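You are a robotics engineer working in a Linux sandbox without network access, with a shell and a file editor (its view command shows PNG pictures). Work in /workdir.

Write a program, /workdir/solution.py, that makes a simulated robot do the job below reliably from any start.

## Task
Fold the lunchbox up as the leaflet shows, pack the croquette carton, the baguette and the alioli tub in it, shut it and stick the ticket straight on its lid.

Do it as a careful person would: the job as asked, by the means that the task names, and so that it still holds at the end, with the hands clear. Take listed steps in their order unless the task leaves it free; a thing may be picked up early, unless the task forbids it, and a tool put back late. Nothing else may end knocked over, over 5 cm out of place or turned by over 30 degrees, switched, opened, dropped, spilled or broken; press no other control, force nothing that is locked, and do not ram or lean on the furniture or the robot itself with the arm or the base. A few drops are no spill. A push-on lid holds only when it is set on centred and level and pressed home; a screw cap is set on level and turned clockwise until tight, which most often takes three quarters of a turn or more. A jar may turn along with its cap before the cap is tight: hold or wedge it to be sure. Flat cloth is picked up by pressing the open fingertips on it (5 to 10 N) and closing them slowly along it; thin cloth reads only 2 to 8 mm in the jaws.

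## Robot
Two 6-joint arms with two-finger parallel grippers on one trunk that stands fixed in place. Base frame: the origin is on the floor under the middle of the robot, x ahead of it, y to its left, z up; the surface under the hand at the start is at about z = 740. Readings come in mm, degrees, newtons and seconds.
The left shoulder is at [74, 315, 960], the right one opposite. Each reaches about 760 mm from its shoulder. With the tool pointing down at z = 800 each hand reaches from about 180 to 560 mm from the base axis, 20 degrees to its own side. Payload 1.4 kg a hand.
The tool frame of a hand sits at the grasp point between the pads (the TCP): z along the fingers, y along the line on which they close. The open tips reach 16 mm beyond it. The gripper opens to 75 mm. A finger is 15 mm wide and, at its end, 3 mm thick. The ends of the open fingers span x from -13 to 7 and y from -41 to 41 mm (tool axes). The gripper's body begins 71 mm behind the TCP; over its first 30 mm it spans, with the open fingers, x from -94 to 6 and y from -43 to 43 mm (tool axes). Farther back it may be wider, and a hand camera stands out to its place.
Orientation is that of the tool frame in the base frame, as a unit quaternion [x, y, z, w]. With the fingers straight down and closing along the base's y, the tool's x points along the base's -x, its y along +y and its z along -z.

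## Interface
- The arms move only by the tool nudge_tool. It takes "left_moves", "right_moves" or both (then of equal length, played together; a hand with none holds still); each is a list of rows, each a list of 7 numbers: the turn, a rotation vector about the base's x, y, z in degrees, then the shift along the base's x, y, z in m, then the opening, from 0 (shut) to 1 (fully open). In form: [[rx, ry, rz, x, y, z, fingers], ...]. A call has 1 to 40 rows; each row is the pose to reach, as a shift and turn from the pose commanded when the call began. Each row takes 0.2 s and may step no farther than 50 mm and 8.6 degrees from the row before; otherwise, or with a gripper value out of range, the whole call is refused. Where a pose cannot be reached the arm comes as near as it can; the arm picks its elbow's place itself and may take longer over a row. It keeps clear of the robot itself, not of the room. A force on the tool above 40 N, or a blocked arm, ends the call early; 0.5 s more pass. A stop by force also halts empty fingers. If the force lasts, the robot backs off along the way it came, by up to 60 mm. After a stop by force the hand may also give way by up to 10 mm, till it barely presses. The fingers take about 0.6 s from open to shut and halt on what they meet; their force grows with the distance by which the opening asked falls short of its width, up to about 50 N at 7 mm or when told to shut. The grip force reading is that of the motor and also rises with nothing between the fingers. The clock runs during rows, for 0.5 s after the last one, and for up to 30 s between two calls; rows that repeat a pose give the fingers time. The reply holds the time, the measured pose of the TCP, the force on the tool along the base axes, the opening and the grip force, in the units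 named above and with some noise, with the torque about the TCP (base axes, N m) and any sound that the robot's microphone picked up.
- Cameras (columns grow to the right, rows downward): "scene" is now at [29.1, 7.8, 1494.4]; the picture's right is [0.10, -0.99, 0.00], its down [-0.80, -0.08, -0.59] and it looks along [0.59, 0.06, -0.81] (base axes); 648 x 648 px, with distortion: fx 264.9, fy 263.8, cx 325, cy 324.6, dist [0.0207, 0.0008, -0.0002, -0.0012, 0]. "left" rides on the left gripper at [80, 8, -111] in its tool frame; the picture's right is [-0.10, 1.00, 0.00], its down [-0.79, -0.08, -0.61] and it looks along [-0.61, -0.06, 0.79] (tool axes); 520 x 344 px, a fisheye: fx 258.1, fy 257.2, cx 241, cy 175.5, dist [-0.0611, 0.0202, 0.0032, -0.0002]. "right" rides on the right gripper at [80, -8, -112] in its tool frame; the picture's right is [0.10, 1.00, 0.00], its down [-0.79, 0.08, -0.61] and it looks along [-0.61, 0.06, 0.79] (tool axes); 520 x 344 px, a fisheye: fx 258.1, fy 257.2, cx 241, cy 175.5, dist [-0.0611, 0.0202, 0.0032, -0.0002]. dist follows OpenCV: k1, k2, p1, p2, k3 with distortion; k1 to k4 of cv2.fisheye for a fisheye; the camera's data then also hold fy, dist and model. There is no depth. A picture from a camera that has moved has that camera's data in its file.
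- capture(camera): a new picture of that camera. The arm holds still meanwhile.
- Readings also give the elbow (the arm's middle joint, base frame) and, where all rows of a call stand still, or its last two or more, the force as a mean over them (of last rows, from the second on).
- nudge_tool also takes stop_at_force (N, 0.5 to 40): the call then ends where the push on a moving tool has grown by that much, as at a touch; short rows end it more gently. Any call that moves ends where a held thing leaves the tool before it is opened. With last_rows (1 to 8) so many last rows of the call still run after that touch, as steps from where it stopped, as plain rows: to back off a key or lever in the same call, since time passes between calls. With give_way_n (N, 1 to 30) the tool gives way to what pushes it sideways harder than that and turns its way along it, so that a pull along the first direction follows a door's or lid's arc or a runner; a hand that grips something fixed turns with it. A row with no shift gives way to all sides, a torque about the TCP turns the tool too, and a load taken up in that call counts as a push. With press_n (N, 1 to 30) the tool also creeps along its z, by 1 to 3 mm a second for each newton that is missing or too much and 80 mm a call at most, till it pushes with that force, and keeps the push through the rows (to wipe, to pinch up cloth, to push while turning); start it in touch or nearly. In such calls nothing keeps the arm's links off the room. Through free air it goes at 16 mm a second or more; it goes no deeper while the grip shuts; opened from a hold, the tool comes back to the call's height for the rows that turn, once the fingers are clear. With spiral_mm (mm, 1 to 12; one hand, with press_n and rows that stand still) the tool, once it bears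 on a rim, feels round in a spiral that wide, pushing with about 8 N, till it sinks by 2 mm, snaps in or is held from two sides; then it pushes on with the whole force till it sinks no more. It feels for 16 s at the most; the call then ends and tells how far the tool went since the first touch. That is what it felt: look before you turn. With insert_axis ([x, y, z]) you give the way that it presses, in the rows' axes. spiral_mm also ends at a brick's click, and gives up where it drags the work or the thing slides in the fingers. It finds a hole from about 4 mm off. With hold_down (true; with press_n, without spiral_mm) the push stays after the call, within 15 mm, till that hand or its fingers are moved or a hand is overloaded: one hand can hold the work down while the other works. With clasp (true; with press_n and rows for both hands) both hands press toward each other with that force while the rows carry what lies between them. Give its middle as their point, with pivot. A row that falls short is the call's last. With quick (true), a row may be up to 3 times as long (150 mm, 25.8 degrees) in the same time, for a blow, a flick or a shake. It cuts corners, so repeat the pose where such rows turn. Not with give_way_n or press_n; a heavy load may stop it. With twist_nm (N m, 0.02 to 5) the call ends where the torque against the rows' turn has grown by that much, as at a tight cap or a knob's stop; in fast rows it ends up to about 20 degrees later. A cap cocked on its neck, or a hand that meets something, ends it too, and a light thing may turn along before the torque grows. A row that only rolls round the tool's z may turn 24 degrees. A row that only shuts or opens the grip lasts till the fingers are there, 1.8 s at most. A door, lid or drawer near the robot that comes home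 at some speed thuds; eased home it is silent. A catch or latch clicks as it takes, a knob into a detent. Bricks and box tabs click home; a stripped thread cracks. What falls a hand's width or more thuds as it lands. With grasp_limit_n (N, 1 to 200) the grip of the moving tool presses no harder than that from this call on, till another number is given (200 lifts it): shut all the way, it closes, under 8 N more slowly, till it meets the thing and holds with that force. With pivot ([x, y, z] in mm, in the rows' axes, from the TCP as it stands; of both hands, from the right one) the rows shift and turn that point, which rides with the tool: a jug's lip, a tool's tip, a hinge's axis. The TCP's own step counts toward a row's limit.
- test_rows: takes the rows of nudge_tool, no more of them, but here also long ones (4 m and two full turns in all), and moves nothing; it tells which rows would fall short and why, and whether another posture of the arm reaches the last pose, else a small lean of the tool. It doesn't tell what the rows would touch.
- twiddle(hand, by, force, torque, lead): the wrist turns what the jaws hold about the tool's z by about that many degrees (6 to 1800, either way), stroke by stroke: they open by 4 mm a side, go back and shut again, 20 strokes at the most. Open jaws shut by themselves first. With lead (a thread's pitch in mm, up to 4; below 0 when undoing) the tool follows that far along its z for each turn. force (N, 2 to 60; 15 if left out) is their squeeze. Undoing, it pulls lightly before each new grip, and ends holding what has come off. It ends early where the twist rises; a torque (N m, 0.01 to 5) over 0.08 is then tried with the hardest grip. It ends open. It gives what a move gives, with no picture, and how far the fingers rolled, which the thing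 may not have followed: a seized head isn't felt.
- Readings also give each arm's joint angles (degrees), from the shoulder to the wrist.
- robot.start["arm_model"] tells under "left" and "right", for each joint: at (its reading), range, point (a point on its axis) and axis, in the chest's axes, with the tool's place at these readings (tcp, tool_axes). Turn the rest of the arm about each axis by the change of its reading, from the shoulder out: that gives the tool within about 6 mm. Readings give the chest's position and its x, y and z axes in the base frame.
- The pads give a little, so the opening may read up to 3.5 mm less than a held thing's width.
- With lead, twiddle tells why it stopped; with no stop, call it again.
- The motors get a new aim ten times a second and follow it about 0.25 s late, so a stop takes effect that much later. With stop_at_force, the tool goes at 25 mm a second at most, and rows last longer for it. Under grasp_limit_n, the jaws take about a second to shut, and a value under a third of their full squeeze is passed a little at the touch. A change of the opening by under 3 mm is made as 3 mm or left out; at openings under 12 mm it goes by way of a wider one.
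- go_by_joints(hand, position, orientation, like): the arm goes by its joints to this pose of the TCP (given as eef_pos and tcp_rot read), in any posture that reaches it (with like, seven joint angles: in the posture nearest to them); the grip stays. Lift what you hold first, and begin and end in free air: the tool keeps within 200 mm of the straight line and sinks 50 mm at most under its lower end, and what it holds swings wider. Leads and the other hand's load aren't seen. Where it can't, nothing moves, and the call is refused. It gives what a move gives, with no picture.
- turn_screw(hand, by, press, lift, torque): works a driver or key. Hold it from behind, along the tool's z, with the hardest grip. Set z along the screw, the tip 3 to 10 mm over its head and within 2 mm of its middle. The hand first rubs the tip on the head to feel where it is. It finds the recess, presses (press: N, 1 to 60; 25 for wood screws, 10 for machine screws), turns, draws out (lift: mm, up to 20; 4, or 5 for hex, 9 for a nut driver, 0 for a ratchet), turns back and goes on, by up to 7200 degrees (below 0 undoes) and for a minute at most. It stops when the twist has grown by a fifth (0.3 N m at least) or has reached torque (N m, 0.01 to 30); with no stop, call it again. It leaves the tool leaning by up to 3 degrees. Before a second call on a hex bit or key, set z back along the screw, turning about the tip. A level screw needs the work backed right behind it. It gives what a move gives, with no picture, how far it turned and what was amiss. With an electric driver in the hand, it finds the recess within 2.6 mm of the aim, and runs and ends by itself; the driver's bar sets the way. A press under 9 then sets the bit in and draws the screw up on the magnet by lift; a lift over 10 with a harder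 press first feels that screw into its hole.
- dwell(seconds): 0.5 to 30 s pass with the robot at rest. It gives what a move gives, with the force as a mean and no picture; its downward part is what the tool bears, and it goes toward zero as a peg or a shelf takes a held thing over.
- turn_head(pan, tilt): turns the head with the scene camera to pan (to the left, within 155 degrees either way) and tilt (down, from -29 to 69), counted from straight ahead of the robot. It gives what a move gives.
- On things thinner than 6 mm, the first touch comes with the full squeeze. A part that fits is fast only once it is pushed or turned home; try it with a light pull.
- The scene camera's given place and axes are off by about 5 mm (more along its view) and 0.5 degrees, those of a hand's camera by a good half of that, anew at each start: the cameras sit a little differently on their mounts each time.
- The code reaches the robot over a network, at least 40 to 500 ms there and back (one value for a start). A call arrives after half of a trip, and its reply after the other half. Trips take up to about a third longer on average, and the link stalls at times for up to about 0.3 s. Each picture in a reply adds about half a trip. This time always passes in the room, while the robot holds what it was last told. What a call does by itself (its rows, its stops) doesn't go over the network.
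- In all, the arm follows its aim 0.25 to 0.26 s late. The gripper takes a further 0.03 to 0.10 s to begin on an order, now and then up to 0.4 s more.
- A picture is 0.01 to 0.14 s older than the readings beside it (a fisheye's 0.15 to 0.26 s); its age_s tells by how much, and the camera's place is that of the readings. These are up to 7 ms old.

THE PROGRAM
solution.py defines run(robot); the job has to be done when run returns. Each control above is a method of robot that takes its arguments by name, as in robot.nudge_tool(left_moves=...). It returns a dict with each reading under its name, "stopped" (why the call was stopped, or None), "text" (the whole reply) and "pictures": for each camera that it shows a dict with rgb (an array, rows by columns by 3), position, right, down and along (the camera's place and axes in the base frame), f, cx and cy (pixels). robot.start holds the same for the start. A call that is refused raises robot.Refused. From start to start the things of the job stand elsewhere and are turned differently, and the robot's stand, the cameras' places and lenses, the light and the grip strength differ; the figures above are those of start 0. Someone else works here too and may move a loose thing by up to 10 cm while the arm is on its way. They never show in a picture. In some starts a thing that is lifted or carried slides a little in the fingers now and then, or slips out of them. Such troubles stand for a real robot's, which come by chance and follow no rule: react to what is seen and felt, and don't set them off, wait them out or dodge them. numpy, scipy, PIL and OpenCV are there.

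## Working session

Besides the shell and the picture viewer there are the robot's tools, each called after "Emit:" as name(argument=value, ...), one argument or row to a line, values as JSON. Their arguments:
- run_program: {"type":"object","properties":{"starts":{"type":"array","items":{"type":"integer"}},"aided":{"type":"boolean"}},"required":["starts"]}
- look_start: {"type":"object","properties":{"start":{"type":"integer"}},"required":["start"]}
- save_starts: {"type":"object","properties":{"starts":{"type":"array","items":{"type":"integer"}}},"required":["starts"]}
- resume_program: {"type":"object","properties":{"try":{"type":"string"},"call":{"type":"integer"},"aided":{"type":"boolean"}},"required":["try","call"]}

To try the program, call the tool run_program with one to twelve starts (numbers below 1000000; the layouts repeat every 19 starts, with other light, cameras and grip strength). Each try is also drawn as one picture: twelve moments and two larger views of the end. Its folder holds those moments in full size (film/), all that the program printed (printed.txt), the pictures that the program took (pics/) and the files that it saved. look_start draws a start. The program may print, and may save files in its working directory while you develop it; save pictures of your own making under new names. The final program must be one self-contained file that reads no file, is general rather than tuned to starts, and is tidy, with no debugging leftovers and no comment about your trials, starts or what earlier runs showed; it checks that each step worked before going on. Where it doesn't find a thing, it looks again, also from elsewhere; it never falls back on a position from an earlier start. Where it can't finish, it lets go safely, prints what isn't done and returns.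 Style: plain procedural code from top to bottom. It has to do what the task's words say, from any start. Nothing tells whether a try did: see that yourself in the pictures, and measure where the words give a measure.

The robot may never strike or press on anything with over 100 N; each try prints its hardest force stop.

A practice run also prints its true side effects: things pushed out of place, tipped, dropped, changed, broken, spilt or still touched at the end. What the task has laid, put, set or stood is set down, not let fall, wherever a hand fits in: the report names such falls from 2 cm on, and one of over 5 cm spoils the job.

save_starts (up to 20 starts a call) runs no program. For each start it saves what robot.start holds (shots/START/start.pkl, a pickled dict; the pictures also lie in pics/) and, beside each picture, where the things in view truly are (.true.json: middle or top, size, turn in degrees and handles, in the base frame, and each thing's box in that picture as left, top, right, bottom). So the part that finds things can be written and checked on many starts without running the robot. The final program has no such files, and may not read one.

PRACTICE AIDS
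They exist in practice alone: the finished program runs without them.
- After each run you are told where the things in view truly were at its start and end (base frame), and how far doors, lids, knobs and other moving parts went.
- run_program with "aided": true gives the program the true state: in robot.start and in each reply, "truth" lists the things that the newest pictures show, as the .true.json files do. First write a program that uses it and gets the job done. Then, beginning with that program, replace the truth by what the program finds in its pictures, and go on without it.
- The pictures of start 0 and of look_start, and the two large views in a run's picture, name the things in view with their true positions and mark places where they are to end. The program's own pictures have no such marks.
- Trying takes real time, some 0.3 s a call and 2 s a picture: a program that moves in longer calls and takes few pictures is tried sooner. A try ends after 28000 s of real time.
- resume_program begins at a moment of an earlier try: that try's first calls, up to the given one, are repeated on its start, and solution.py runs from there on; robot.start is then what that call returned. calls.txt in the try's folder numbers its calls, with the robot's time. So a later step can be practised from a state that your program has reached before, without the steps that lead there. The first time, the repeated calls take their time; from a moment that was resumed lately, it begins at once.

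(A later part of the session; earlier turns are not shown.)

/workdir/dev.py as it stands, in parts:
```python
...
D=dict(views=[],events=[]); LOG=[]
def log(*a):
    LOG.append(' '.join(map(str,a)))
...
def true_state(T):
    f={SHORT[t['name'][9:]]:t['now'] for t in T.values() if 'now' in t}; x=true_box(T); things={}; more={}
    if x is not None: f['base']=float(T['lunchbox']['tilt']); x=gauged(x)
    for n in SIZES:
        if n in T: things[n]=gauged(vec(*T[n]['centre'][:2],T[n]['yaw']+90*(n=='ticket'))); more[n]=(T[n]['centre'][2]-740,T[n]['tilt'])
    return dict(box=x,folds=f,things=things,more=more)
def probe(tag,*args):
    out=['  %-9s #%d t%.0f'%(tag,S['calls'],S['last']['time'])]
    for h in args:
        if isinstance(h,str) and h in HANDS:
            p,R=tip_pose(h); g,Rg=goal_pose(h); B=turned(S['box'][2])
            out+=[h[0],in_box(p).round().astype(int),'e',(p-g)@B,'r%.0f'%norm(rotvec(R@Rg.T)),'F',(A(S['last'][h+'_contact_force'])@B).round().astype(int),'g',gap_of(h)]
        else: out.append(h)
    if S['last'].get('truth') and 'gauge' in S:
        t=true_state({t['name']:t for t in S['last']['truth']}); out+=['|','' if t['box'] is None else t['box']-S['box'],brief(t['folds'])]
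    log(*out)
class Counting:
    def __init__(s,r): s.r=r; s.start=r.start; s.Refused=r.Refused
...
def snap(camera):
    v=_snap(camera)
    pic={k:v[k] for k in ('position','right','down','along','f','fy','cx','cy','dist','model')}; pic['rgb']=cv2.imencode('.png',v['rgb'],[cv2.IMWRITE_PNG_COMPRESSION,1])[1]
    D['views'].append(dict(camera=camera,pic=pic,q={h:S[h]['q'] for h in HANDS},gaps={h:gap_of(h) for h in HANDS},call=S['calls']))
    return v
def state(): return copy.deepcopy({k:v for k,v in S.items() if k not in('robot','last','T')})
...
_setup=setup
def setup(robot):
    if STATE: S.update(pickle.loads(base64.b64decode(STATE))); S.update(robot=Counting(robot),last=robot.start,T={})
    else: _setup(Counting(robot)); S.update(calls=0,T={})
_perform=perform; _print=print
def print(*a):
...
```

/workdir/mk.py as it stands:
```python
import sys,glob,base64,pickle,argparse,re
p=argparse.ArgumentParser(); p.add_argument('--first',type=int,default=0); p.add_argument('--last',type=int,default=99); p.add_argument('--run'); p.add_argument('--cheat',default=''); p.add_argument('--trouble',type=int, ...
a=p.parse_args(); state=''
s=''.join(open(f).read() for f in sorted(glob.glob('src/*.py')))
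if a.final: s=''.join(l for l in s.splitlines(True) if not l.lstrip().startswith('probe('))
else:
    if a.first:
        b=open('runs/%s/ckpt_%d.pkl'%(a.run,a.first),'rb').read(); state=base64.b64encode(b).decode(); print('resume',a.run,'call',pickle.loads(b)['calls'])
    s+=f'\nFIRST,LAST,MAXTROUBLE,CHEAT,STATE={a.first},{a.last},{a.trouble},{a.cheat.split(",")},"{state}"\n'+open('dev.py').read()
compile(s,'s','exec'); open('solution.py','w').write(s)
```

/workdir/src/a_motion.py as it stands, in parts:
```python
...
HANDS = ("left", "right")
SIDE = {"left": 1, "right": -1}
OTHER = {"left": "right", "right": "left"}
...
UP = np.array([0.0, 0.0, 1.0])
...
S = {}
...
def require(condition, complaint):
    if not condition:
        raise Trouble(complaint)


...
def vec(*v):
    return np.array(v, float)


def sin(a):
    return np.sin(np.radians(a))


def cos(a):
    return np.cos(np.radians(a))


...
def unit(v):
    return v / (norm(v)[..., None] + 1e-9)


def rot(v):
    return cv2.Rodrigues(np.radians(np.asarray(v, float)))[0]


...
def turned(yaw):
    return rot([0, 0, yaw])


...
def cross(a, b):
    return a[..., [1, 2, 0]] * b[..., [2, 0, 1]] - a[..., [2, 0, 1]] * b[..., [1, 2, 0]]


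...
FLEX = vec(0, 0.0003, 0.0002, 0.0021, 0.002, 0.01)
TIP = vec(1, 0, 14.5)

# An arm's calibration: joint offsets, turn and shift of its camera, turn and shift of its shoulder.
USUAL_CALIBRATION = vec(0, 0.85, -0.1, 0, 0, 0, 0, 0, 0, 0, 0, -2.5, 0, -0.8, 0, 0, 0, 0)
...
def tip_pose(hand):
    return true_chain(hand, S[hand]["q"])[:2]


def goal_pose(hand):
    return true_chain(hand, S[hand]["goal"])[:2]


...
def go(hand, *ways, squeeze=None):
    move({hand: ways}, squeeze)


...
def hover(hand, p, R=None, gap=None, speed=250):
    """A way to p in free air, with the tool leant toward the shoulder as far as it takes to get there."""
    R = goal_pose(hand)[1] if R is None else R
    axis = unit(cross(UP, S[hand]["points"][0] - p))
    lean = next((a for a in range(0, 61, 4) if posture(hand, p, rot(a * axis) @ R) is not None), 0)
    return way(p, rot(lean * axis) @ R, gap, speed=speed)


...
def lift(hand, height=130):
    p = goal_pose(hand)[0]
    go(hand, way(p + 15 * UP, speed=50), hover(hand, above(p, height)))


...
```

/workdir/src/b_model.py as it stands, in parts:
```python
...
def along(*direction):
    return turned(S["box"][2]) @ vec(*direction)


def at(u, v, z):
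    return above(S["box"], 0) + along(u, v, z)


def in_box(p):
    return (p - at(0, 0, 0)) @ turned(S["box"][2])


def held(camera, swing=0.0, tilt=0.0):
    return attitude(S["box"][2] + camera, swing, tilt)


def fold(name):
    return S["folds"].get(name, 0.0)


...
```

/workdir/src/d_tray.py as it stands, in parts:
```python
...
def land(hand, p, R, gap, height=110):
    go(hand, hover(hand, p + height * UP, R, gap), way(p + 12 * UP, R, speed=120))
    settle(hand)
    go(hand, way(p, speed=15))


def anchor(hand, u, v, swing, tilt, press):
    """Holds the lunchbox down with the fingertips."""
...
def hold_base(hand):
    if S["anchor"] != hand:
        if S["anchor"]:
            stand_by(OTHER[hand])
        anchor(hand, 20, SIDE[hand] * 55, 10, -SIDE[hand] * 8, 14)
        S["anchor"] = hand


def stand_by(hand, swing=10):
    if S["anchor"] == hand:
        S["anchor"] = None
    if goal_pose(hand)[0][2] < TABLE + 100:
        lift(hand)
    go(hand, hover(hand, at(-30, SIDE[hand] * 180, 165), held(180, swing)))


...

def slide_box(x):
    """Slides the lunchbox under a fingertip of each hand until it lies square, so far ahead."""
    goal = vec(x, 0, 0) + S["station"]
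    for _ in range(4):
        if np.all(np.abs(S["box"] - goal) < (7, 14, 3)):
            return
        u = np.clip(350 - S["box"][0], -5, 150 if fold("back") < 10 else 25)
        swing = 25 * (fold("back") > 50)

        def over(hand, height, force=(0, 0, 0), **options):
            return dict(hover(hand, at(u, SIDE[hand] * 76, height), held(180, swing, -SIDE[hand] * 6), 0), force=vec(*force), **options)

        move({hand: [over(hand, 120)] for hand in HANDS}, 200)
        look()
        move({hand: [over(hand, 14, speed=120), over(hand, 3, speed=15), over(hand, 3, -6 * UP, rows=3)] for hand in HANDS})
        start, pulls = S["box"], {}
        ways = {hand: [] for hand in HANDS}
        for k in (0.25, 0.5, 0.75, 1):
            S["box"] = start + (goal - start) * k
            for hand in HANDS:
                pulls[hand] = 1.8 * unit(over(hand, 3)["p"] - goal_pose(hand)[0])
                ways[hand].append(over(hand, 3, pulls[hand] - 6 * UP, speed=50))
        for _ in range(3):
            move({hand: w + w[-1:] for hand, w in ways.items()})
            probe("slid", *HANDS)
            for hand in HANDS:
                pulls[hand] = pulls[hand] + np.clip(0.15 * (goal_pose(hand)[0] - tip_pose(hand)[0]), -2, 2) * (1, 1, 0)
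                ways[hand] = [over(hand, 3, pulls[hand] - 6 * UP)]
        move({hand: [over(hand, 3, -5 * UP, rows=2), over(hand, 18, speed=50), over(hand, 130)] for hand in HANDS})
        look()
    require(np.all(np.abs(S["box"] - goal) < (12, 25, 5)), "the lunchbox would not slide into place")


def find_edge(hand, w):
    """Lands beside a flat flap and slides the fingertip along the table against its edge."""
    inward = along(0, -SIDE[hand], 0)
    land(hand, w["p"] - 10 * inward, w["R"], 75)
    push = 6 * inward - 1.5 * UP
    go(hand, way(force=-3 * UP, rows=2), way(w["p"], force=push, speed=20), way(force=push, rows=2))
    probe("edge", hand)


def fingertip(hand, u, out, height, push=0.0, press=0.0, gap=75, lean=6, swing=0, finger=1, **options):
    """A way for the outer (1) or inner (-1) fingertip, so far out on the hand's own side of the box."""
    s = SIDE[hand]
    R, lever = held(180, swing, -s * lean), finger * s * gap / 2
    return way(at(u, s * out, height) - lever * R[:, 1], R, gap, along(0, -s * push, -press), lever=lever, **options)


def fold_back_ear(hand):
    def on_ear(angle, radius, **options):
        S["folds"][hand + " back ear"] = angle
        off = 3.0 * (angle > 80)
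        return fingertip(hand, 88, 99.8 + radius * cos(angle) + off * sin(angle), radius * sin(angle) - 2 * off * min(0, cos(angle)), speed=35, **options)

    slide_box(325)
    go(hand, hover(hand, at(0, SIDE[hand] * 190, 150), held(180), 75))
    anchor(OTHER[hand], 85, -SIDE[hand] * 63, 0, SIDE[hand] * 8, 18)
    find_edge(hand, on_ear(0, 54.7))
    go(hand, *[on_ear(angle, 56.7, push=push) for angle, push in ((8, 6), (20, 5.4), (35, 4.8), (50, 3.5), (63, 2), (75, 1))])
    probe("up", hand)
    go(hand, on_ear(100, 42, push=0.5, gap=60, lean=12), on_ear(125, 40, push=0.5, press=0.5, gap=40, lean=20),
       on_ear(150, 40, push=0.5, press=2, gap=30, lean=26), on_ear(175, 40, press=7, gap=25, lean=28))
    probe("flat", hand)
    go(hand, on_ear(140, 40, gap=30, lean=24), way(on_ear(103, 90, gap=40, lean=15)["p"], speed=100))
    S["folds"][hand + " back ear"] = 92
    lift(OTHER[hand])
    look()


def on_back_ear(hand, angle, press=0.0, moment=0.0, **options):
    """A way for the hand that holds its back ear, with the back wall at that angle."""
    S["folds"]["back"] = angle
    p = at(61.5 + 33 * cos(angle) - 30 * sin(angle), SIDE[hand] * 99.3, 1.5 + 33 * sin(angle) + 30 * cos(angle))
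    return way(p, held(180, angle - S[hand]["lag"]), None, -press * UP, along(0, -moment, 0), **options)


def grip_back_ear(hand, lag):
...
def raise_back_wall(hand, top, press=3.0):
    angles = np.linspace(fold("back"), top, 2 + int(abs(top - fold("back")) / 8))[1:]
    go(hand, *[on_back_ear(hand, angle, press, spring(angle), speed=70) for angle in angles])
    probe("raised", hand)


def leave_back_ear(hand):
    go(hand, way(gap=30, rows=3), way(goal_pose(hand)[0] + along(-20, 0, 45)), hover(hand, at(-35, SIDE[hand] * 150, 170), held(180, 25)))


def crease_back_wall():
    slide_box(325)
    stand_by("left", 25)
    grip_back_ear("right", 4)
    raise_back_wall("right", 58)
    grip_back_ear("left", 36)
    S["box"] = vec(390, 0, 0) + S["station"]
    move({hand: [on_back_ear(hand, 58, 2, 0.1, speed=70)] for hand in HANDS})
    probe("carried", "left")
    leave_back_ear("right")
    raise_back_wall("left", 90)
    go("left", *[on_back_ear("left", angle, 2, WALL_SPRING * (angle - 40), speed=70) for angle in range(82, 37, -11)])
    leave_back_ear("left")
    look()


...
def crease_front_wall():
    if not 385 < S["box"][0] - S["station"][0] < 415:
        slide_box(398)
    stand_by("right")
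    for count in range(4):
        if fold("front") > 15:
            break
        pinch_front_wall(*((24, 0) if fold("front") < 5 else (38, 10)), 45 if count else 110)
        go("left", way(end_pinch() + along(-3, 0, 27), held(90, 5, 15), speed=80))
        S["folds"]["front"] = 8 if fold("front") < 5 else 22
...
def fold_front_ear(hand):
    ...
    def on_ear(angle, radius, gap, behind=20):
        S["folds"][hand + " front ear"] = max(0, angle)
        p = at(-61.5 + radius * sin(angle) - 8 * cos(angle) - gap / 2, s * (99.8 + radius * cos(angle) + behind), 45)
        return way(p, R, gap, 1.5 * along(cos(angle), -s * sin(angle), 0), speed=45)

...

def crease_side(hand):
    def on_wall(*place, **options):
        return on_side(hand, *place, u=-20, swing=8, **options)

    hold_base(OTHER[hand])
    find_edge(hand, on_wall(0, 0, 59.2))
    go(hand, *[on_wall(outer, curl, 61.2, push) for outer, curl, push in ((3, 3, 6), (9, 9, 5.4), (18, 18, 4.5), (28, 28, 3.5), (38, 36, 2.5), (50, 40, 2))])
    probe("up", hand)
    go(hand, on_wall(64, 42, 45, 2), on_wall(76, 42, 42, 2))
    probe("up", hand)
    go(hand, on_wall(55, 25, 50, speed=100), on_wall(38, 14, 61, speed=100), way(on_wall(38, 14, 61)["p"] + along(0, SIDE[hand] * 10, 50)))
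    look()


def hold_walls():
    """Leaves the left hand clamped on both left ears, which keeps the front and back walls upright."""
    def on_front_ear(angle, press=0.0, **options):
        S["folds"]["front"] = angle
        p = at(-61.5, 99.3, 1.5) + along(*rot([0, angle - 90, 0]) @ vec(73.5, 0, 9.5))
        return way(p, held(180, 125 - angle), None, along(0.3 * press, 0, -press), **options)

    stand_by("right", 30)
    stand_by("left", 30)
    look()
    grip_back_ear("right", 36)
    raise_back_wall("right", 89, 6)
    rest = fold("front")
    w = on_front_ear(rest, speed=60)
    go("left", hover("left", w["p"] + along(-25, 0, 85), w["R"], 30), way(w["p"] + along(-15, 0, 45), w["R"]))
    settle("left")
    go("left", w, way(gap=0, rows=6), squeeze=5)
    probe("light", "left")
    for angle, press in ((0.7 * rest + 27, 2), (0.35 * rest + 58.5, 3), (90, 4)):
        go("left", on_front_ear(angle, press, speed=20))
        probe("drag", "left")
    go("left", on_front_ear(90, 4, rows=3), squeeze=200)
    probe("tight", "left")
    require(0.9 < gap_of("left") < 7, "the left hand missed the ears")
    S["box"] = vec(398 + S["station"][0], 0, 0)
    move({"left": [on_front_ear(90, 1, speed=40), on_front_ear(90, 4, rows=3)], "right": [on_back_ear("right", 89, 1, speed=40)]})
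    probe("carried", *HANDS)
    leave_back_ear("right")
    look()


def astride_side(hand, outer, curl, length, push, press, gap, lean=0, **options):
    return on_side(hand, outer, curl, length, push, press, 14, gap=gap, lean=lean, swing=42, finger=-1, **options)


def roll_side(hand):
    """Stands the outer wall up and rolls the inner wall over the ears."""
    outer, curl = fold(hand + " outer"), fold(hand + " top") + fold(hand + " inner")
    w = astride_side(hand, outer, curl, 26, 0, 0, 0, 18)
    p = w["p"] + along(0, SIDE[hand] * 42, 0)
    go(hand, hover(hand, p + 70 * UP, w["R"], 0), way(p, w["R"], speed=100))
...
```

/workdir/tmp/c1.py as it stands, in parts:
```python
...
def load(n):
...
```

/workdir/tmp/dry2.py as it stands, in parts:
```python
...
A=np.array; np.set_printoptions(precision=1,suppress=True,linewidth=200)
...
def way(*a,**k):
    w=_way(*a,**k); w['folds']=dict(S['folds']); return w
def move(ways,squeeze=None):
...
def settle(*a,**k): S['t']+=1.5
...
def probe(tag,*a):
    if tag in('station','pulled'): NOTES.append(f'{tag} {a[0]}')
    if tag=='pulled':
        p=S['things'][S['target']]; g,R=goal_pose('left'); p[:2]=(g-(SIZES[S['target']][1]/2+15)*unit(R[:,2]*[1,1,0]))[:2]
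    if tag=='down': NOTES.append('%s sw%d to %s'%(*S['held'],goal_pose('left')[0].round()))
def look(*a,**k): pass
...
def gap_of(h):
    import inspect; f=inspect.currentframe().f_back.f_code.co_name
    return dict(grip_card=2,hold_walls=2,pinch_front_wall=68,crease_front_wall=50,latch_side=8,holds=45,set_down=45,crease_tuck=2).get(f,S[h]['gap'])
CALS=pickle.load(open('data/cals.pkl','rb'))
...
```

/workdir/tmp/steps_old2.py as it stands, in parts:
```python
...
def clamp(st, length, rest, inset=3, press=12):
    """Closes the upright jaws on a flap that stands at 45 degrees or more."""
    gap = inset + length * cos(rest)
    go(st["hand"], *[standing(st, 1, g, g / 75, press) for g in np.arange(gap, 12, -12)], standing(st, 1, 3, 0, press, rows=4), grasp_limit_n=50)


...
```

```bash
cd /workdir && for s in 0 1 2 13; do python3 tmp/lg.py 072_start$s 8,9,10,11 8 'swept|clamped|up |>>' ; done;  for s in 0 1 2; do python3 tmp/lg.py 072_start$s 12 21 ; done; sed -n 442,467p tmp/v1/steps.py
```

```text
## 072_start0
swept #585 r [-55,-74,45]e[-2,2,0] r1F[-1,-4,1] g 43.9 | back23 front79 LBE81 RBE76 RFE129
clamped #586 r [-60,-72,47]e[0,0,2] r1F[2,1,0] g 7.9 | front90 RFE172
swept #605 l [-60,75,44]e[-7,-2,-1] r2F[-2,3,0] g 44.2 | front75 LFE131 RFE.
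clamped #606 l [-62,72,46]e[-2,0,1] r0F[3,-1,0] g 8.6 | [-1,0,0] front90 LFE172
up #619 l [-18,100,122]e[2,-10,1] r3F[-3,1,0] g 74.9 | front71 LFE.
up #620 l [-16,50,114]e[4,-12,3] r3F[-4,2,0] g 74.9 |
up #641 r [-18,-94,127]e[2,16,6] r4F[-3,-2,0] g 74.9 | LI-2 LT3
up #642 r [-20,-46,116]e[0,16,4] r4F[-3,-3,-1] g 74.9 |
## 072_start1
swept #351 r [-59,-75,45]e[-6,1,0] r1F[-2,-3,1] g 44.1 | back35 front77 RFE131
clamped #352 r [-62,-72,47]e[-2,0,2] r1F[2,1,0] g 9.8 | front88 RFE172
swept #371 l [-60,75,44]e[-7,-2,-1] r1F[-2,3,2] g 44.1 | front77 LFE131 RFE.
clamped #372 l [-63,73,46]e[-3,1,1] r1F[2,0,1] g 9.8 | front88 LFE172
up #383 l [-18,98,124]e[2,-12,3] r3F[-4,2,-2] g 74.9 | front72 LFE.
up #384 l [-21,47,115]e[-1,-15,4] r4F[-3,3,-1] g 74.9 |
up #405 r [-18,-96,125]e[2,14,4] r3F[-4,-2,0] g 74.9 | LI-2 LT4
up #406 r [-20,-47,114]e[0,15,3] r4F[-4,-3,-1] g 74.9 |
## 072_start2
swept #420 r [-59,-76,45]e[-6,1,0] r1F[-3,-4,1] g 43.5 | back23 front76 LBE79 RBE82 RFE130
clamped #421 r [-61,-73,46]e[-1,-1,1] r1F[3,2,0] g 7.8 | front90 RFE172
swept #439 l [-63,73,45]e[-10,-4,0] r2F[-3,3,0] g 44.3 | [-1,0,0] front74 LFE2 RFE.
clamped #440 l [-64,70,47]e[-4,-2,2] r2F[1,0,3] g 4.4 | [-2,0,1] front91
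!! fold the left front ear: it did not take
swept #467 l [-61,80,46]e[-8,3,1] r2F[-2,4,1] g 44.3 | [-1,-1,1] front77 LFE124
clamped #468 l [-64,76,47]e[-4,4,2] r1F[2,0,1] g 6.8 | [-1,-1,1] front90 LFE172
up #481 l [-17,98,124]e[3,-12,3] r3F[-3,2,-1] g 74.7 | front71 LFE.
up #482 l [-20,47,116]e[0,-15,5] r4F[-3,2,1] g 74.7 |
up #503 r [-17,-96,124]e[3,15,3] r3F[-3,-2,-2] g 74.9 | [-1,0,0] RT2
up #504 r [-22,-48,114]e[-2,14,3] r4F[-4,-2,0] g 74.9 | [-1,0,0] RT.
## 072_start13
swept #422 r [-68,-136,54]e[-15,-59,9] r13F[-2,-13,11] g 44.1 | back34 front96 RFE20
clamped #423 r [-56,-107,54]e[4,-35,9] r8F[2,-5,6] g 14.4 | [0,2,0] front92 RFE83
!! fold the right front ear: it did not take
swept #451 r [-77,-112,43]e[-24,-35,-2] r9F[-2,-9,3] g 44.1 | [-2,2,-2] front50 RFE104
clamped #452 r [-84,-107,49]e[-24,-35,4] r9F[0,-3,6] g 9.8 | [-2,2,-2] front60 RFE116
!! fold the right front ear: it did not take
swept #480 r [-59,-81,45]e[-6,-4,0] r2F[-2,-4,1] g 43.7 | front48 LBE86 RFE156
clamped #481 r [-58,-73,45]e[2,-1,0] r0F[3,1,-2] g 0.0 | front53 RFE142
swept #500 l [-60,72,44]e[-7,-5,-1] r2F[-3,3,0] g 43.7 | RFE84
clamped #501 l [-63,72,45]e[-3,0,0] r0F[3,-1,-1] g 0.0 |
!! fold the left front ear: it did not take
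swept #529 l [-61,72,45]e[-8,-5,0] r2F[-3,3,0] g 44.5 |
clamped #530 l [-62,71,44]e[-2,0,-1] r0F[3,-2,-1] g 0.0 |
!! fold the left front ear: it did not take
swept #558 l [-59,71,44]e[-6,-6,-1] r2F[-4,2,0] g 44.5 |
clamped #559 l [-61,71,45]e[-1,-1,0] r0F[3,-1,-1] g 9.0 |
## 072_start0
===== 12 close the right side #647
look e63 #654 [368,41,0] back24 front71 LBE81 LI-2 LT3 RBE76 RI-2 RT4
!! close the right side: a place is out of reach
survey e64 #665 [368,41,0]
look e65 #671 [368,41,0]
!! close the right side: a place is out of reach
survey e66 #682 [368,41,0]
look e67 #688 [368,41,0]
!! close the right side: a place is out of reach
## 072_start1
===== 12 close the right side #411
look e28 #418 [369,0,0] back35 front72 LI-2 LT4 RI-2 RT4
gripped #425 r [71,-100,44]e[-1,-1,-1] r0F[0,0,0] g 2.0 | LI. LT.
raised #426 r [29,-100,32]e[-3,-1,-3] r1F[-2,0,7] g 2.0 | [0,0,-1] back89
light #432 l [5,100,36]e[-1,0,3] r0F[-1,0,1] g 2.3 | [0,0,-1] LT4 back. front. RI.
drag #433 l [15,99,35]e[7,0,8] r3F[-7,3,8] g 2.3 | [7,2,-4] LFE93 RBE87
drag #434 l [17,97,29]e[7,-2,10] r2F[-5,3,8] g 3.1 | [7,2,-4] LBE93
drag #435 l [20,97,18]e[8,-2,7] r2F[-4,1,6] g 3.1 | [7,2,-4] RI-2
tight #436 l [20,98,18]e[8,-1,7] r2F[-1,-1,8] g 2.0 | [8,2,-4]
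carried #437 l [14,98,19]e[2,-2,8] r1F[-2,0,9] g 2.0 r [31,-103,32]e[-1,-4,-3] r1F[-3,-2,1] g 2.0 | [4,0,-2] back89 RBE. LBE. RI.
look e29 #442 [401,0,-2] moved [5,0,-2] front72 RI-2
>> #445 stopped in row 1 (right hand): the force on the tool passed its limit at 43 N (the reading
!! close the right side: a hand was stopped on its way
survey e30 #456 [400,22,-3] moved [-2,22,-1] RFE87 LFE. RI.
look e31 #462 [400,22,-3]
gripped #467 r [32,-101,35]e[0,-1,0] r0F[-1,0,0] g 2.0 | [1,0,0] back42 LT.
raised #468 r [31,-99,34]e[-1,0,-1] r0F[0,1,6] g 2.0 | [1,0,0]
light #472 l [0,100,30]e[-6,1,-2] r1F[-1,1,0] g 2.0 | [1,0,0] LT4 back. front.
drag #473 l [4,100,24]e[-4,1,-2] r1F[-3,1,4] g 2.0 | [2,1,-1]
drag #474 l [6,99,17]e[-4,0,-2] r1F[-3,2,4] g 2.0 | [2,1,-1]
drag #475 l [8,100,8]e[-4,0,-3] r1F[-4,2,6] g 2.0 | [2,1,-1]
## 072_start2
===== 12 close the right side #509
look e42 #516 [369,-6,2] back25 front71 LBE79 RBE82 RI-2 RT2
!! close the right side: a place is out of reach
survey e43 #527 [369,-6,2]
look e44 #533 [369,-6,2]
!! close the right side: a place is out of reach
survey e45 #544 [369,-6,2]
look e46 #550 [369,-6,2]
!! close the right side: a place is out of reach
def step_hold_walls():
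    go("left", hover("left", at(-45, 160, 170), held(180, 30)))
    grip_ear("right", S["folds"]["back"], 36)
    go("right", *turn_wall("right", 89, 0, 6))
    check("held", "right")
    rest = S["folds"]["front"]

    def on_front(angle, grip=None, press=0.0, **options):
        S["folds"]["front"] = angle
        p = at(-61.5, 99.3, 1.5) + S["box"][1] @ rot([0, angle - 90, 0]) @ vec(73.5, 0, 9.5)
        return way(p, held(180, 125 - angle), grip, along(0.3 * press, 0, -press), **options)

    w = on_front(rest)
    go("left", hover("left", w["p"] + along(-25, 0, 85), w["R"], 0.4), way(w["p"] + along(-15, 0, 45), w["R"]))
    settle("left")
    go("left", on_front(rest, speed=60), way(grip=0, rows=6), grasp_limit_n=5)
    check3("light", "left")
    for angle, press in ((rest + 3, 2), (rest + 7, 3), (90, 4)):
        go("left", on_front(angle, None, press, speed=20))
        check3("drag", "left")
    go("left", on_front(90, 0, 4, rows=3), grasp_limit_n=200)
    check3("tight", "left")
    leave_ear("right")
    check3("alone", "left")
```

```bash
cd /workdir
python3 - <<'E'
import re
s=open('src/d_tray.py').read()
def sub(name,new):
    global s
    m=re.search(r'^def %s\(.*?(?=^def |\Z)'%name,s,re.S|re.M); s=s[:m.start()]+new.strip('\n')+'\n\n\n'+s[m.end():]
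sub('slide_box','''
def slide_box(x):
    """Slides the lunchbox under a fingertip of each hand until it lies square, so far ahead."""
    def over(hand, height, force=(0, 0, 0), **options):
        return dict(hover(hand, at(*spots[hand], height), held(180, swing, -SIDE[hand] * 6), 0), force=vec(*force), **options)

    goal = vec(x, 0, 0) + S["station"]
    for _ in range(4):
        if np.all(np.abs(S["box"] - goal) < (10, 16, 5)):
            return
        flat = max(fold("left back ear"), fold("right back ear")) < 30
        u = np.clip(350 - S["box"][0], -5, 150) if flat else -15
        swing = 0 if fold("back") < 10 else 14 if fold("back") < 50 else 25
        spots = {hand: (u, SIDE[hand] * (76 if flat else 68)) for hand in HANDS}
        move({hand: [over(hand, 120)] for hand in HANDS}, 200)
        look()
        move({hand: [over(hand, 14, speed=120), over(hand, 3, speed=15), over(hand, 3, -6 * UP, rows=3)] for hand in HANDS})
        spots = {hand: in_box(tip_pose(hand)[0])[:2] for hand in HANDS}
        start, pulls = S["box"], {}
        ways = {hand: [] for hand in HANDS}
        for k in (0.25, 0.5, 0.75, 1):
            S["box"] = start + (goal - start) * k
            for hand in HANDS:
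                pulls[hand] = 1.8 * unit(over(hand, 3)["p"] - tip_pose(hand)[0])
                ways[hand].append(over(hand, 3, pulls[hand] - 6 * UP, speed=50))
        for _ in range(3):
            move({hand: w + w[-1:] for hand, w in ways.items()})
            for hand in HANDS:
                pulls[hand] = pulls[hand] + np.clip(0.15 * (goal_pose(hand)[0] - tip_pose(hand)[0]), -2, 2) * (1, 1, 0)
                ways[hand] = [over(hand, 3, pulls[hand] - 6 * UP)]
        probe("slid", *HANDS)
        move({hand: [over(hand, 3, -5 * UP, rows=2), over(hand, 18, speed=50), over(hand, 130)] for hand in HANDS})
        look()
    require(np.all(np.abs(S["box"] - goal) < (15, 25, 7)), "the lunchbox would not slide into place")
''')
sub('find_edge','''
def find_edge(hand, w):
    """Lands beside a flat flap and slides the fingertip along the table against its edge."""
    inward = along(0, -SIDE[hand], 0)
    land(hand, w["p"] - 10 * inward, w["R"], 75)
    push = 7 * inward - 2 * UP
    go(hand, way(force=-3 * UP, rows=2), way(w["p"], force=push, speed=20), way(force=push, rows=2))
    probe("edge", hand)


def get_under_edge(hand, w):
    """Lets the flap that was lifted by its edge spring back, and takes the fingertip down beside it again."""
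    outward = along(0, SIDE[hand], 0)
    p = w["p"] + 14 * outward
    go(hand, way(goal_pose(hand)[0] + 12 * UP + 10 * outward), way(p + 50 * UP, w["R"]), way(p + 8 * UP, speed=80), way(p, speed=20))
''')
sub('fold_back_ear','''
def fold_back_ear(hand):
    def on_ear(angle, radius, push=0.0, below=0.0, speed=35, **options):
        S["folds"][hand + " back ear"] = angle
        off = 3.0 * (angle > 80)
        height = radius * sin(angle) - 2 * off * min(0, cos(angle)) - below
        return fingertip(hand, 88, 99.8 + radius * cos(angle) + off * sin(angle), height, push, speed=speed, **options)

    slide_box(325)
    go(hand, hover(hand, at(0, SIDE[hand] * 190, 150), held(180), 75))
    anchor(OTHER[hand], 85, -SIDE[hand] * 63, 0, SIDE[hand] * 8, 18)
    if fold(hand + " back ear") < 12:
        find_edge(hand, on_ear(0, 54.7))
        go(hand, *[on_ear(angle, 56.7, push, speed=100) for angle, push in ((10, 7), (25, 6), (42, 5), (58, 3.5))])
        probe("lifted", hand)
    get_under_edge(hand, on_ear(17, 57, below=14))
    go(hand, *[on_ear(angle, 57, push, 14) for angle, push in ((19, 2), (26, 4), (38, 3.5), (50, 2.5), (65, 1.5), (80, 1))])
    probe("up", hand)
    go(hand, on_ear(100, 42, 0.5, gap=60, lean=12), on_ear(125, 40, 0.5, press=0.5, gap=40, lean=20),
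       on_ear(150, 40, 0.5, press=2, gap=30, lean=26), on_ear(175, 40, press=7, gap=25, lean=28))
    probe("flat", hand)
    go(hand, on_ear(140, 40, gap=30, lean=24), way(on_ear(103, 90, gap=40, lean=15)["p"], speed=100))
    S["folds"][hand + " back ear"] = 92
    lift(OTHER[hand])
    look()
''')
s=s.replace('S["box"] = vec(390, 0, 0) + S["station"]','S["box"] = vec(400, 0, 0) + S["station"]').replace('if not 385 < S["box"][0] - S["station"][0] < 415:','if not np.all(np.abs(S["box"] - S["station"] - (400, 0, 0)) < (20, 25, 7)):')
s=s.replace('''        p = at(-61.5 + radius * sin(angle) - 8 * cos(angle) - gap / 2, s * (99.8 + radius * cos(angle) + behind), 45)
''','''        wall = -61.5 - 60 * cos(fold("front")) * np.interp(angle, (10, 120), (1, 0.2))
        p = at(wall + radius * sin(angle) - 8 * cos(angle) - gap / 2, s * (99.8 + radius * cos(angle) + behind), 45)
''')
sub('on_side','''
def on_side(hand, outer, curl, length, push=0.0, press=0.0, u=0, below=0.0, speed=45, **options):
    """A way for a fingertip so far along the inner wall, which is curled by so much against the outer wall."""
    S["folds"].update({hand + " outer": outer, hand + " top": curl / 2, hand + " inner": curl / 2})
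    lengths, angles = vec(63.1, 6.8, length, 1.5), outer + vec(0, curl / 2, curl, curl - 90)
    return fingertip(hand, u, 103.2 + lengths @ cos(angles), 1.5 + lengths @ sin(angles) - below, push, press, speed=speed, **options)
''')
sub('crease_side','''
def crease_side(hand):
    def on_wall(*place, **options):
        return on_side(hand, *place, u=-20, **options)

    hold_base(OTHER[hand])
    go(hand, hover(hand, at(-20, SIDE[hand] * 210, 140), held(180), 75))
    if fold(hand + " outer") < 7:
        find_edge(hand, on_wall(0, 0, 59.2))
        go(hand, *[on_wall(angle, angle, 61.2, push, speed=200) for angle, push in ((3, 7), (9, 7), (17, 6), (26, 5), (36, 3.5))])
        probe("lifted!", hand)
    get_under_edge(hand, on_wall(6, 4, 61.2, below=15))
    go(hand, *[on_wall(outer, curl, 61.2, push, below=15) for outer, curl, push in ((7, 5, 2), (10, 9, 5), (18, 18, 4.5), (28, 28, 3.5), (38, 36, 2.5), (50, 40, 2))])
    probe("up", hand)
    go(hand, on_wall(64, 42, 45, 2), on_wall(76, 42, 42, 2))
    probe("up", hand)
    go(hand, on_wall(55, 25, 50, speed=100), on_wall(38, 14, 61, speed=100), way(on_wall(38, 14, 61)["p"] + along(0, SIDE[hand] * 10, 50)))
    look()
''')
sub('hold_walls','''
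def hold_walls():
    """The right hand stands the back wall up; the left palm presses the front ear down, and its fingers clamp both left ears."""
    def on_front_ear(angle, press=0.0, height=0.0, **options):
        S["folds"]["front"] = angle
        R, wall = held(180, 51), turned(S["box"][2]) @ rot([0, angle - 90, 0])
        palm, force = R @ (PALM - TIP), wall @ vec(0.2 * press, 0, -press)
        return way(at(-61.5, 99.8, 1.5 + height) + wall @ vec(18, 0, 60) - palm, R, None, force, cross(palm, force) / 1000, **options)

    stand_by("right", 30)
    stand_by("left", 30)
    look()
    if fold("back") < 30:
        grip_back_ear("right", fold("back") - 8)
        raise_back_wall("right", 55)
        leave_back_ear("right")
        S["folds"]["back"] = 36
        look()
    grip_back_ear("right", 36)
    raise_back_wall("right", 89, 6)
    rest = fold("front")
    w = on_front_ear(rest, height=10, speed=60)
    go("left", hover("left", w["p"] + along(-20, 0, 95), w["R"], 30), way(w["p"] + along(-10, 0, 55), w["R"]))
    look()
    settle("left")
    go("left", on_front_ear(rest, height=10, speed=60))
    settle("left")
    probe("over!", "left")
    go("left", on_front_ear(rest, 3, speed=15))
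    probe("on!", "left")
    for angle in np.linspace(rest, 90, 4)[1:]:
        go("left", on_front_ear(angle, 7, speed=15))
        probe("palm!", "left")
    go("left", dict(on_front_ear(90, 7, rows=5), gap=0), squeeze=200)
    probe("tight!", "left")
    require(0.9 < gap_of("left") < 7, "the left hand missed the ears")
    S["box"] = vec(398 + S["station"][0], 0, 0)
    move({"left": [on_front_ear(90, 1, speed=40), on_front_ear(90, 5, rows=3)], "right": [on_back_ear("right", 89, 1, speed=40)]})
    probe("carried", *HANDS)
    leave_back_ear("right")
    look()
''')
open('src/d_tray.py','w').write(s.rstrip('\n')+'\n')
s=open('src/a_motion.py').read().replace('TIP = vec(1, 0, 14.5)\n','TIP = vec(1, 0, 14.5)\nPALM = vec(6, 0, -71)\n'); open('src/a_motion.py','w').write(s)
s=open('dev.py').read()
s=s.replace("""    if S['last'].get('truth') and 'gauge' in S:
        t=true_state({t['name']:t for t in S['last']['truth']});""","""    if S['last'].get('truth') and 'gauge' in S:
        if tag.endswith('!'):
            e=dict(kind='probe',args=(tag,),before=state(),first=len(D['views']),step=S.get('step')); [snap(c) for c in ('scene',)+HANDS]; e.update(last=len(D['views']),truth=true_state(S['T']),after=e['before']); D['events'].append(e)
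        t=true_state({**{t['name']:t for t in S['last']['truth']},**S['T']});""")
s=s.replace("""    else: _setup(Counting(robot)); S.update(calls=0,T={})
""","""    else:
        _setup(Counting(robot)); S.update(calls=0,T={},key=str(A(S['left']['at']).round(1).tolist())+str(round(robot.start['pictures']['left']['f'],1)))
        for h,c in zip(HANDS,CALS.get(S['key'],())): S[h].update(calibration=A(c),calibrated=True)
""")
open('dev.py','w').write(s)
s=open('mk.py').read()
s=s.replace("a=p.parse_args(); state=''","""p.add_argument('--cached',action='store_true'); a=p.parse_args(); state=''; cals={}
if a.cached:
    import os,numpy as np
    if os.path.exists('data/calcache.pkl'): cals=pickle.load(open('data/calcache.pkl','rb'))
    for f in glob.glob('runs/*/ckpt_3.pkl'):
        c=pickle.load(open(f,'rb'))
        if 'left' not in c or 'calibrated' not in c['left']: continue
        k=c.get('key') or str(np.array(c['left']['at']).round(1).tolist())+str(round(next(v for v in pickle.load(open(f.replace('ckpt_3','data'),'rb'))['views'] if v['camera']=='left')['pic']['f'],1))
        cals[k]=[c[h]['calibration'].round(3).tolist() for h in ('left','right')]
    pickle.dump(cals,open('data/calcache.pkl','wb'))""").replace("s+=f'\\nFIRST","s+=f'\\nCALS={cals}\\nFIRST")
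open('mk.py','w').write(s)
E
cat > tmp/ed.py <<'E'
import re,glob
def sub(name,new):
    for f in glob.glob('/workdir/src/*.py'):
        s=open(f).read(); m=re.search(r'^def %s\(.*?(?=^\S|\Z)'%name,s,re.S|re.M)
        if m:
            s=s[:m.start()]+(new.strip('\n')+'\n\n\n' if new.strip() else '')+s[m.end():]; open(f,'w').write(s.rstrip('\n')+'\n'); return
    raise SystemExit('no def '+name)
def rep(old,new,count=1):
    hits=[f for f in glob.glob('/workdir/src/*.py')+['/workdir/dev.py'] if old in open(f).read()]
    n=sum(open(f).read().count(old) for f in hits)
    if n!=count: raise SystemExit('%d hits for %r'%(n,old))
    for f in hits: s=open(f).read(); open(f,'w').write(s.replace(old,new))
E
python3 mk.py --cheat look,survey,things,spot --trouble 2 --cached && python3 tmp/mock.py 9 | tail -5; python3 tmp/dry2.py "[5]" 5 8 "[4,5,6,7,8,9,10,11,12]" 2>&1 | tail -30 | cut -c1-170
```

```text
#584 close the right side: a place is out of reach
#601 close the left side: a place is out of reach
#766 fold the lid's flaps: a place is out of reach
#808 shut the lid: a place is out of reach
9 1038.6000000000006
Traceback (most recent call last):
  File "/workdir/tmp/dry2.py", line 82, in <module>
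    for n in eval(sys.argv[1]): dry(n,int(sys.argv[2]),float(sys.argv[3]),eval(sys.argv[4]) if len(sys.argv)>4 and sys.argv[4]!='-p' else None)
                                ~~~^^^^^^^^^^^^^^^^^^^^^^^^^^^^^^^^^^^^^^^^^^^^^^^^^^^^^^^^^^^^^^^^^^^^^^^^^^^^^^^^^^^^^^^^^^^^^^^^^^^^^^^^^^^^
  File "/workdir/tmp/dry2.py", line 75, in dry
    try: step(*args)
         ~~~~^^^^^^^
  File "src/d_tray.py", line 111, in fold_back_ear
    slide_box(325)
    ~~~~~~~~~^^^^^
  File "src/d_tray.py", line 51, in slide_box
    goal = vec(x, 0, 0) + S["station"]
                          ~^^^^^^^^^^^
KeyError: 'station'
```

```bash
cd /workdir && cat tmp/dry2.py | cut -c1-220; cat tmp/mock.py | cut -c1-200 | head -50
```

```text
# python3 tmp/dry2.py LAYOUTS CAL [limit] : offline reach / clearance check
import pickle,types,glob,sys
from scipy.spatial import cKDTree
L2={'__name__':'x'}; exec(open('tmp/lay2.py').read(),L2)
for f in sorted(glob.glob('src/*.py')): exec(compile(open(f).read(),f,'exec'))
A=np.array; np.set_printoptions(precision=1,suppress=True,linewidth=200)
src=open('tmp/v1/dry.py').read(); exec(src[src.index('def hand_points'):src.index('REPORT={}')])
import functools; hand_points=functools.lru_cache(None)(hand_points)
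REPORT={}; QR={}; PANELCHECK='-p' in sys.argv
def note(key,d,*info):
    if d<REPORT.get(key,(1e9,))[0]: REPORT[key]=(d,info)
def check_row(st,folds,moving):
    C={}
    for h,(q,gap,aim) in st.items():
        p,R=true_chain(h,q)[:2]; P,L=hand_points(round(gap),h); W=P@R.T+p; tip=in_box(p).round(); C[h]=(W,L,tip)
        if h not in moving: continue
        lo,hi=QR.get(h,(q,q)); QR[h]=(np.minimum(lo,q),np.maximum(hi,q))
        pc,Rc=chain(h,aim)[:2]; Wc=(P+TIP)@Rc.T+pc
        d=np.hypot(np.maximum(Wc[:,0]-160,0),np.maximum(np.maximum(780-Wc[:,2],Wc[:,2]-865),0)); i=d.argmin(); note((h,'PLATE'),d[i]-12,L[i],tip)
        m=L!='tip'; i=np.where(m)[0][W[m,2].argmin()]; note((h,'table'),W[i,2]-740+5,L[i],tip)
        for n in S['things']:
            if n not in S['packed'] and n!='ticket': 
                m2=(L!='tip')&(L!='finger') if n==S.get('target') else L!=''
                note((h,n),distance_to(n,W[m2]),tip)
        if PANELCHECK:
            for (n,Pn),(R,t) in zip(PANELS.items(),panel_frames(S['box'],folds)):
                d=slab_dist((W[m]-t)@R,A(Pn[3])); i=d.argmin(); note((h,n),d[i],L[m][i],tip)
    if norm(C['left'][2]-C['right'][2])<400:
        d,i=cKDTree(C['left'][0]).query(C['right'][0]); j=d.argmin(); note(('both','HANDS'),d[j],C['right'][1][j],C['left'][1][i[j]],C['left'][2],C['right'][2])
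        note(('both','LIMIT'),arm_gap(st['left'][2],st['right'][2])-10,C['left'][2],C['right'][2])
_way=way
def way(*a,**k):
    w=_way(*a,**k); w['folds']=dict(S['folds']); return w
def move(ways,squeeze=None):
    rows={}; S['braced']={}
    for h,ws in ways.items():
        rows[h]=[]; prev=dict(S['shown'])
        for w in ws:
            st=trace(h,[w]); aims=compensate(h,st)
            if w['p'] is not None: note((h,'MISS'),9-norm(true_chain(h,st[-1][0])[0]-w['p']),in_box(w['p']).round())
            for k,s in enumerate(st): rows[h].append((s[0],s[1],aims[k][0],{n:prev.get(n,0)+(v-prev.get(n,0))*(k+1)/len(st) for n,v in w['folds'].items()}))
            S[h].update(goal=st[-1][0],q=st[-1][0],gap=st[-1][1],force=st[-1][2],aim=aims[-1][0]); prev=w['folds']
    n=max(len(r) for r in rows.values()); S['t']+=0.2*n+0.9
    for i in range(n):
        f=max(rows.values(),key=len)[i][3]
        check_row({h:(rows[h][min(i,len(rows[h])-1)][:3] if h in rows else (S[h]['q'],S[h]['gap'],S[h]['aim'])) for h in HANDS},f,rows)
    S['shown']=f
def settle(*a,**k): S['t']+=1.5
def relax(h): S[h]['force']=np.zeros(6)
def probe(tag,*a):
    if tag in('station','pulled'): NOTES.append(f'{tag} {a[0]}')
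    if tag=='pulled':
        p=S['things'][S['target']]; g,R=goal_pose('left'); p[:2]=(g-(SIZES[S['target']][1]/2+15)*unit(R[:,2]*[1,1,0]))[:2]
    if tag=='down': NOTES.append('%s sw%d to %s'%(*S['held'],goal_pose('left')[0].round()))
def look(*a,**k): pass
def spot(name): S['target']=name
def find_things(): park(*HANDS)
def gap_of(h):
    import inspect; f=inspect.currentframe().f_back.f_code.co_name
    return dict(grip_card=2,hold_walls=2,pinch_front_wall=68,crease_front_wall=50,latch_side=8,holds=45,set_down=45,crease_tuck=2).get(f,S[h]['gap'])
CALS=pickle.load(open('data/cals.pkl','rb'))
def dry(n,cal,lim,only=None):
    global NOTES
    S.clear(); setup(types.SimpleNamespace(start=pickle.load(open(f'shots/{cal}/start.pkl','rb')),dwell=lambda **k:None))
    for h in HANDS: S[h]['calibration']=CALS[cal,h]
    T=L2['things'](n); S.update(box=vec(*T['lunchbox']['centre'][:2],T['lunchbox']['yaw']+90),shown={},t=0)
    for k in SIZES: t=T['label feeder' if k=='feeder' else k]; S['things'][k]=vec(*t['centre'][:2],t['yaw']+90*(k in('ticket','feeder')))
    park(*HANDS); REPORT.clear()
    for i,(task,step,args,done) in list(enumerate(STEPS))[3:]:
        NOTES=[]
        if only and i not in only:
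            if i==13: S['folds']={k:90 for k in PANELS if k not in('base','lid','tuck') and 'wing' not in k}; S['box']=vec(398+S['station'][0],0,0); S['shown']=dict(S['folds'])
            if i==19: S['folds']={k:90 for k in PANELS if k!='base'}
            continue
        try: step(*args)
        except Trouble as e: NOTES.append('TROUBLE %s'%e)
        if i==6: S['folds']['back']=37
        out=NOTES+['%s %s %.0f %s'%(k[0][0],k[1],d,' '.join(map(str,info))) for k,(d,info) in REPORT.items() if d<lim]
        if out: print(f'L{n} s{i} t{S["t"]:.0f}',' | '.join(out))
        REPORT.clear(); QR.clear()
if __name__=='__main__':
    for n in eval(sys.argv[1]): dry(n,int(sys.argv[2]),float(sys.argv[3]),eval(sys.argv[4]) if len(sys.argv)>4 and sys.argv[4]!='-p' else None)
import pickle,numpy as np
K={}; exec(open('tmp/v1/core.py').read(),K)
class Mock:
    class Refused(Exception): pass
    def __init__(s,n):
        s.start=pickle.load(open(f'shots/{n}/start.pkl','rb'))
        import json,glob
        d={}
        for f in glob.glob(f'shots/{n}/pics/*.true.json'):
            T=json.load(open(f)); T=T if isinstance(T,list) else T['things']; d.update({t['name']:t for t in T})
        s.start['truth']=list(d.values())
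        K['setup'](s); s.q={h:K['S'][h]['q'].copy() for h in K['HANDS']}; s.g={h:1 for h in s.q}; s.t=0
    def reply(s):
        r={k:v for k,v in s.start.items() if k not in('pictures','arm_model')}; r.update(time=s.t,text='',stopped=None)
        for h,q in s.q.items():
            r[h+'_joint angles']=[q[0],q[1],0,*q[2:]]; r[h+'_eef_pos']=list(K['chain'](h,q)[0]); r[h+'_finger_gap']=max(2.1,75*s.g[h])
        return r
    def nudge_tool(s,**k):
        for h in s.q:
            if h+'_moves' in k:
                p,R=K['chain'](h,s.q[h])[:2]; n=len(k[h+'_moves'])
                for r in k[h+'_moves']:
                    s.q[h]=K['solve'](h,p+1000*np.array(r[3:6]),K['rot'](r[:3])@R,s.q[h],K['chain'])[0]; s.g[h]=r[6]
        s.t+=0.2*n+0.8; return s.reply()
    def dwell(s,**k): return s.reply()
    def go_by_joints(s,**k): return s.reply()
    def capture(s,camera): return dict(pictures={camera:s.start['pictures'][camera]},text='',truth=s.start['truth'])
if __name__=='__main__':
    import sys,os; G={}; exec(compile(open('solution.py').read(),'solution.py','exec'),G)
    G['require']=lambda *a:None
    for n in sys.argv[1:]:
        m=Mock(int(n)); os.makedirs('tmp/mk',exist_ok=True); os.chdir('tmp/mk')
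        G['STEPS'][:]=[(t,f,a,(lambda c:lambda *a:c.append(1) or len(c)>1)([])) for t,f,a,d in G['STEPS']]
        G['run'](m); print(n,m.t); os.chdir('../..')
```

```bash
cd /workdir && sed -i "s/        if i==6: S\['folds'\]\['back'\]=37/        if i==6: S['folds']['back']=35\n        if i==7: S['folds']['front']=71/" tmp/dry2.py && python3 tmp/dry2.py "[5]" 5 6 "[3,4,5,6,7,8,9,10,11,12]" 2>&1 | tail -30 | sed 's/  */ /g' | cut -c1-330
```

```text
L5 s3 t3 station [2.6 0. 0. ]
L5 s11 t288 b LIMIT 5 [20. 55. 4.] [-20. -62. 111.]
L5 s12 t380 r PLATE 1 cam [ 14. -100. 15.] | l PLATE 6 cam [-14. 100. 119.]
```

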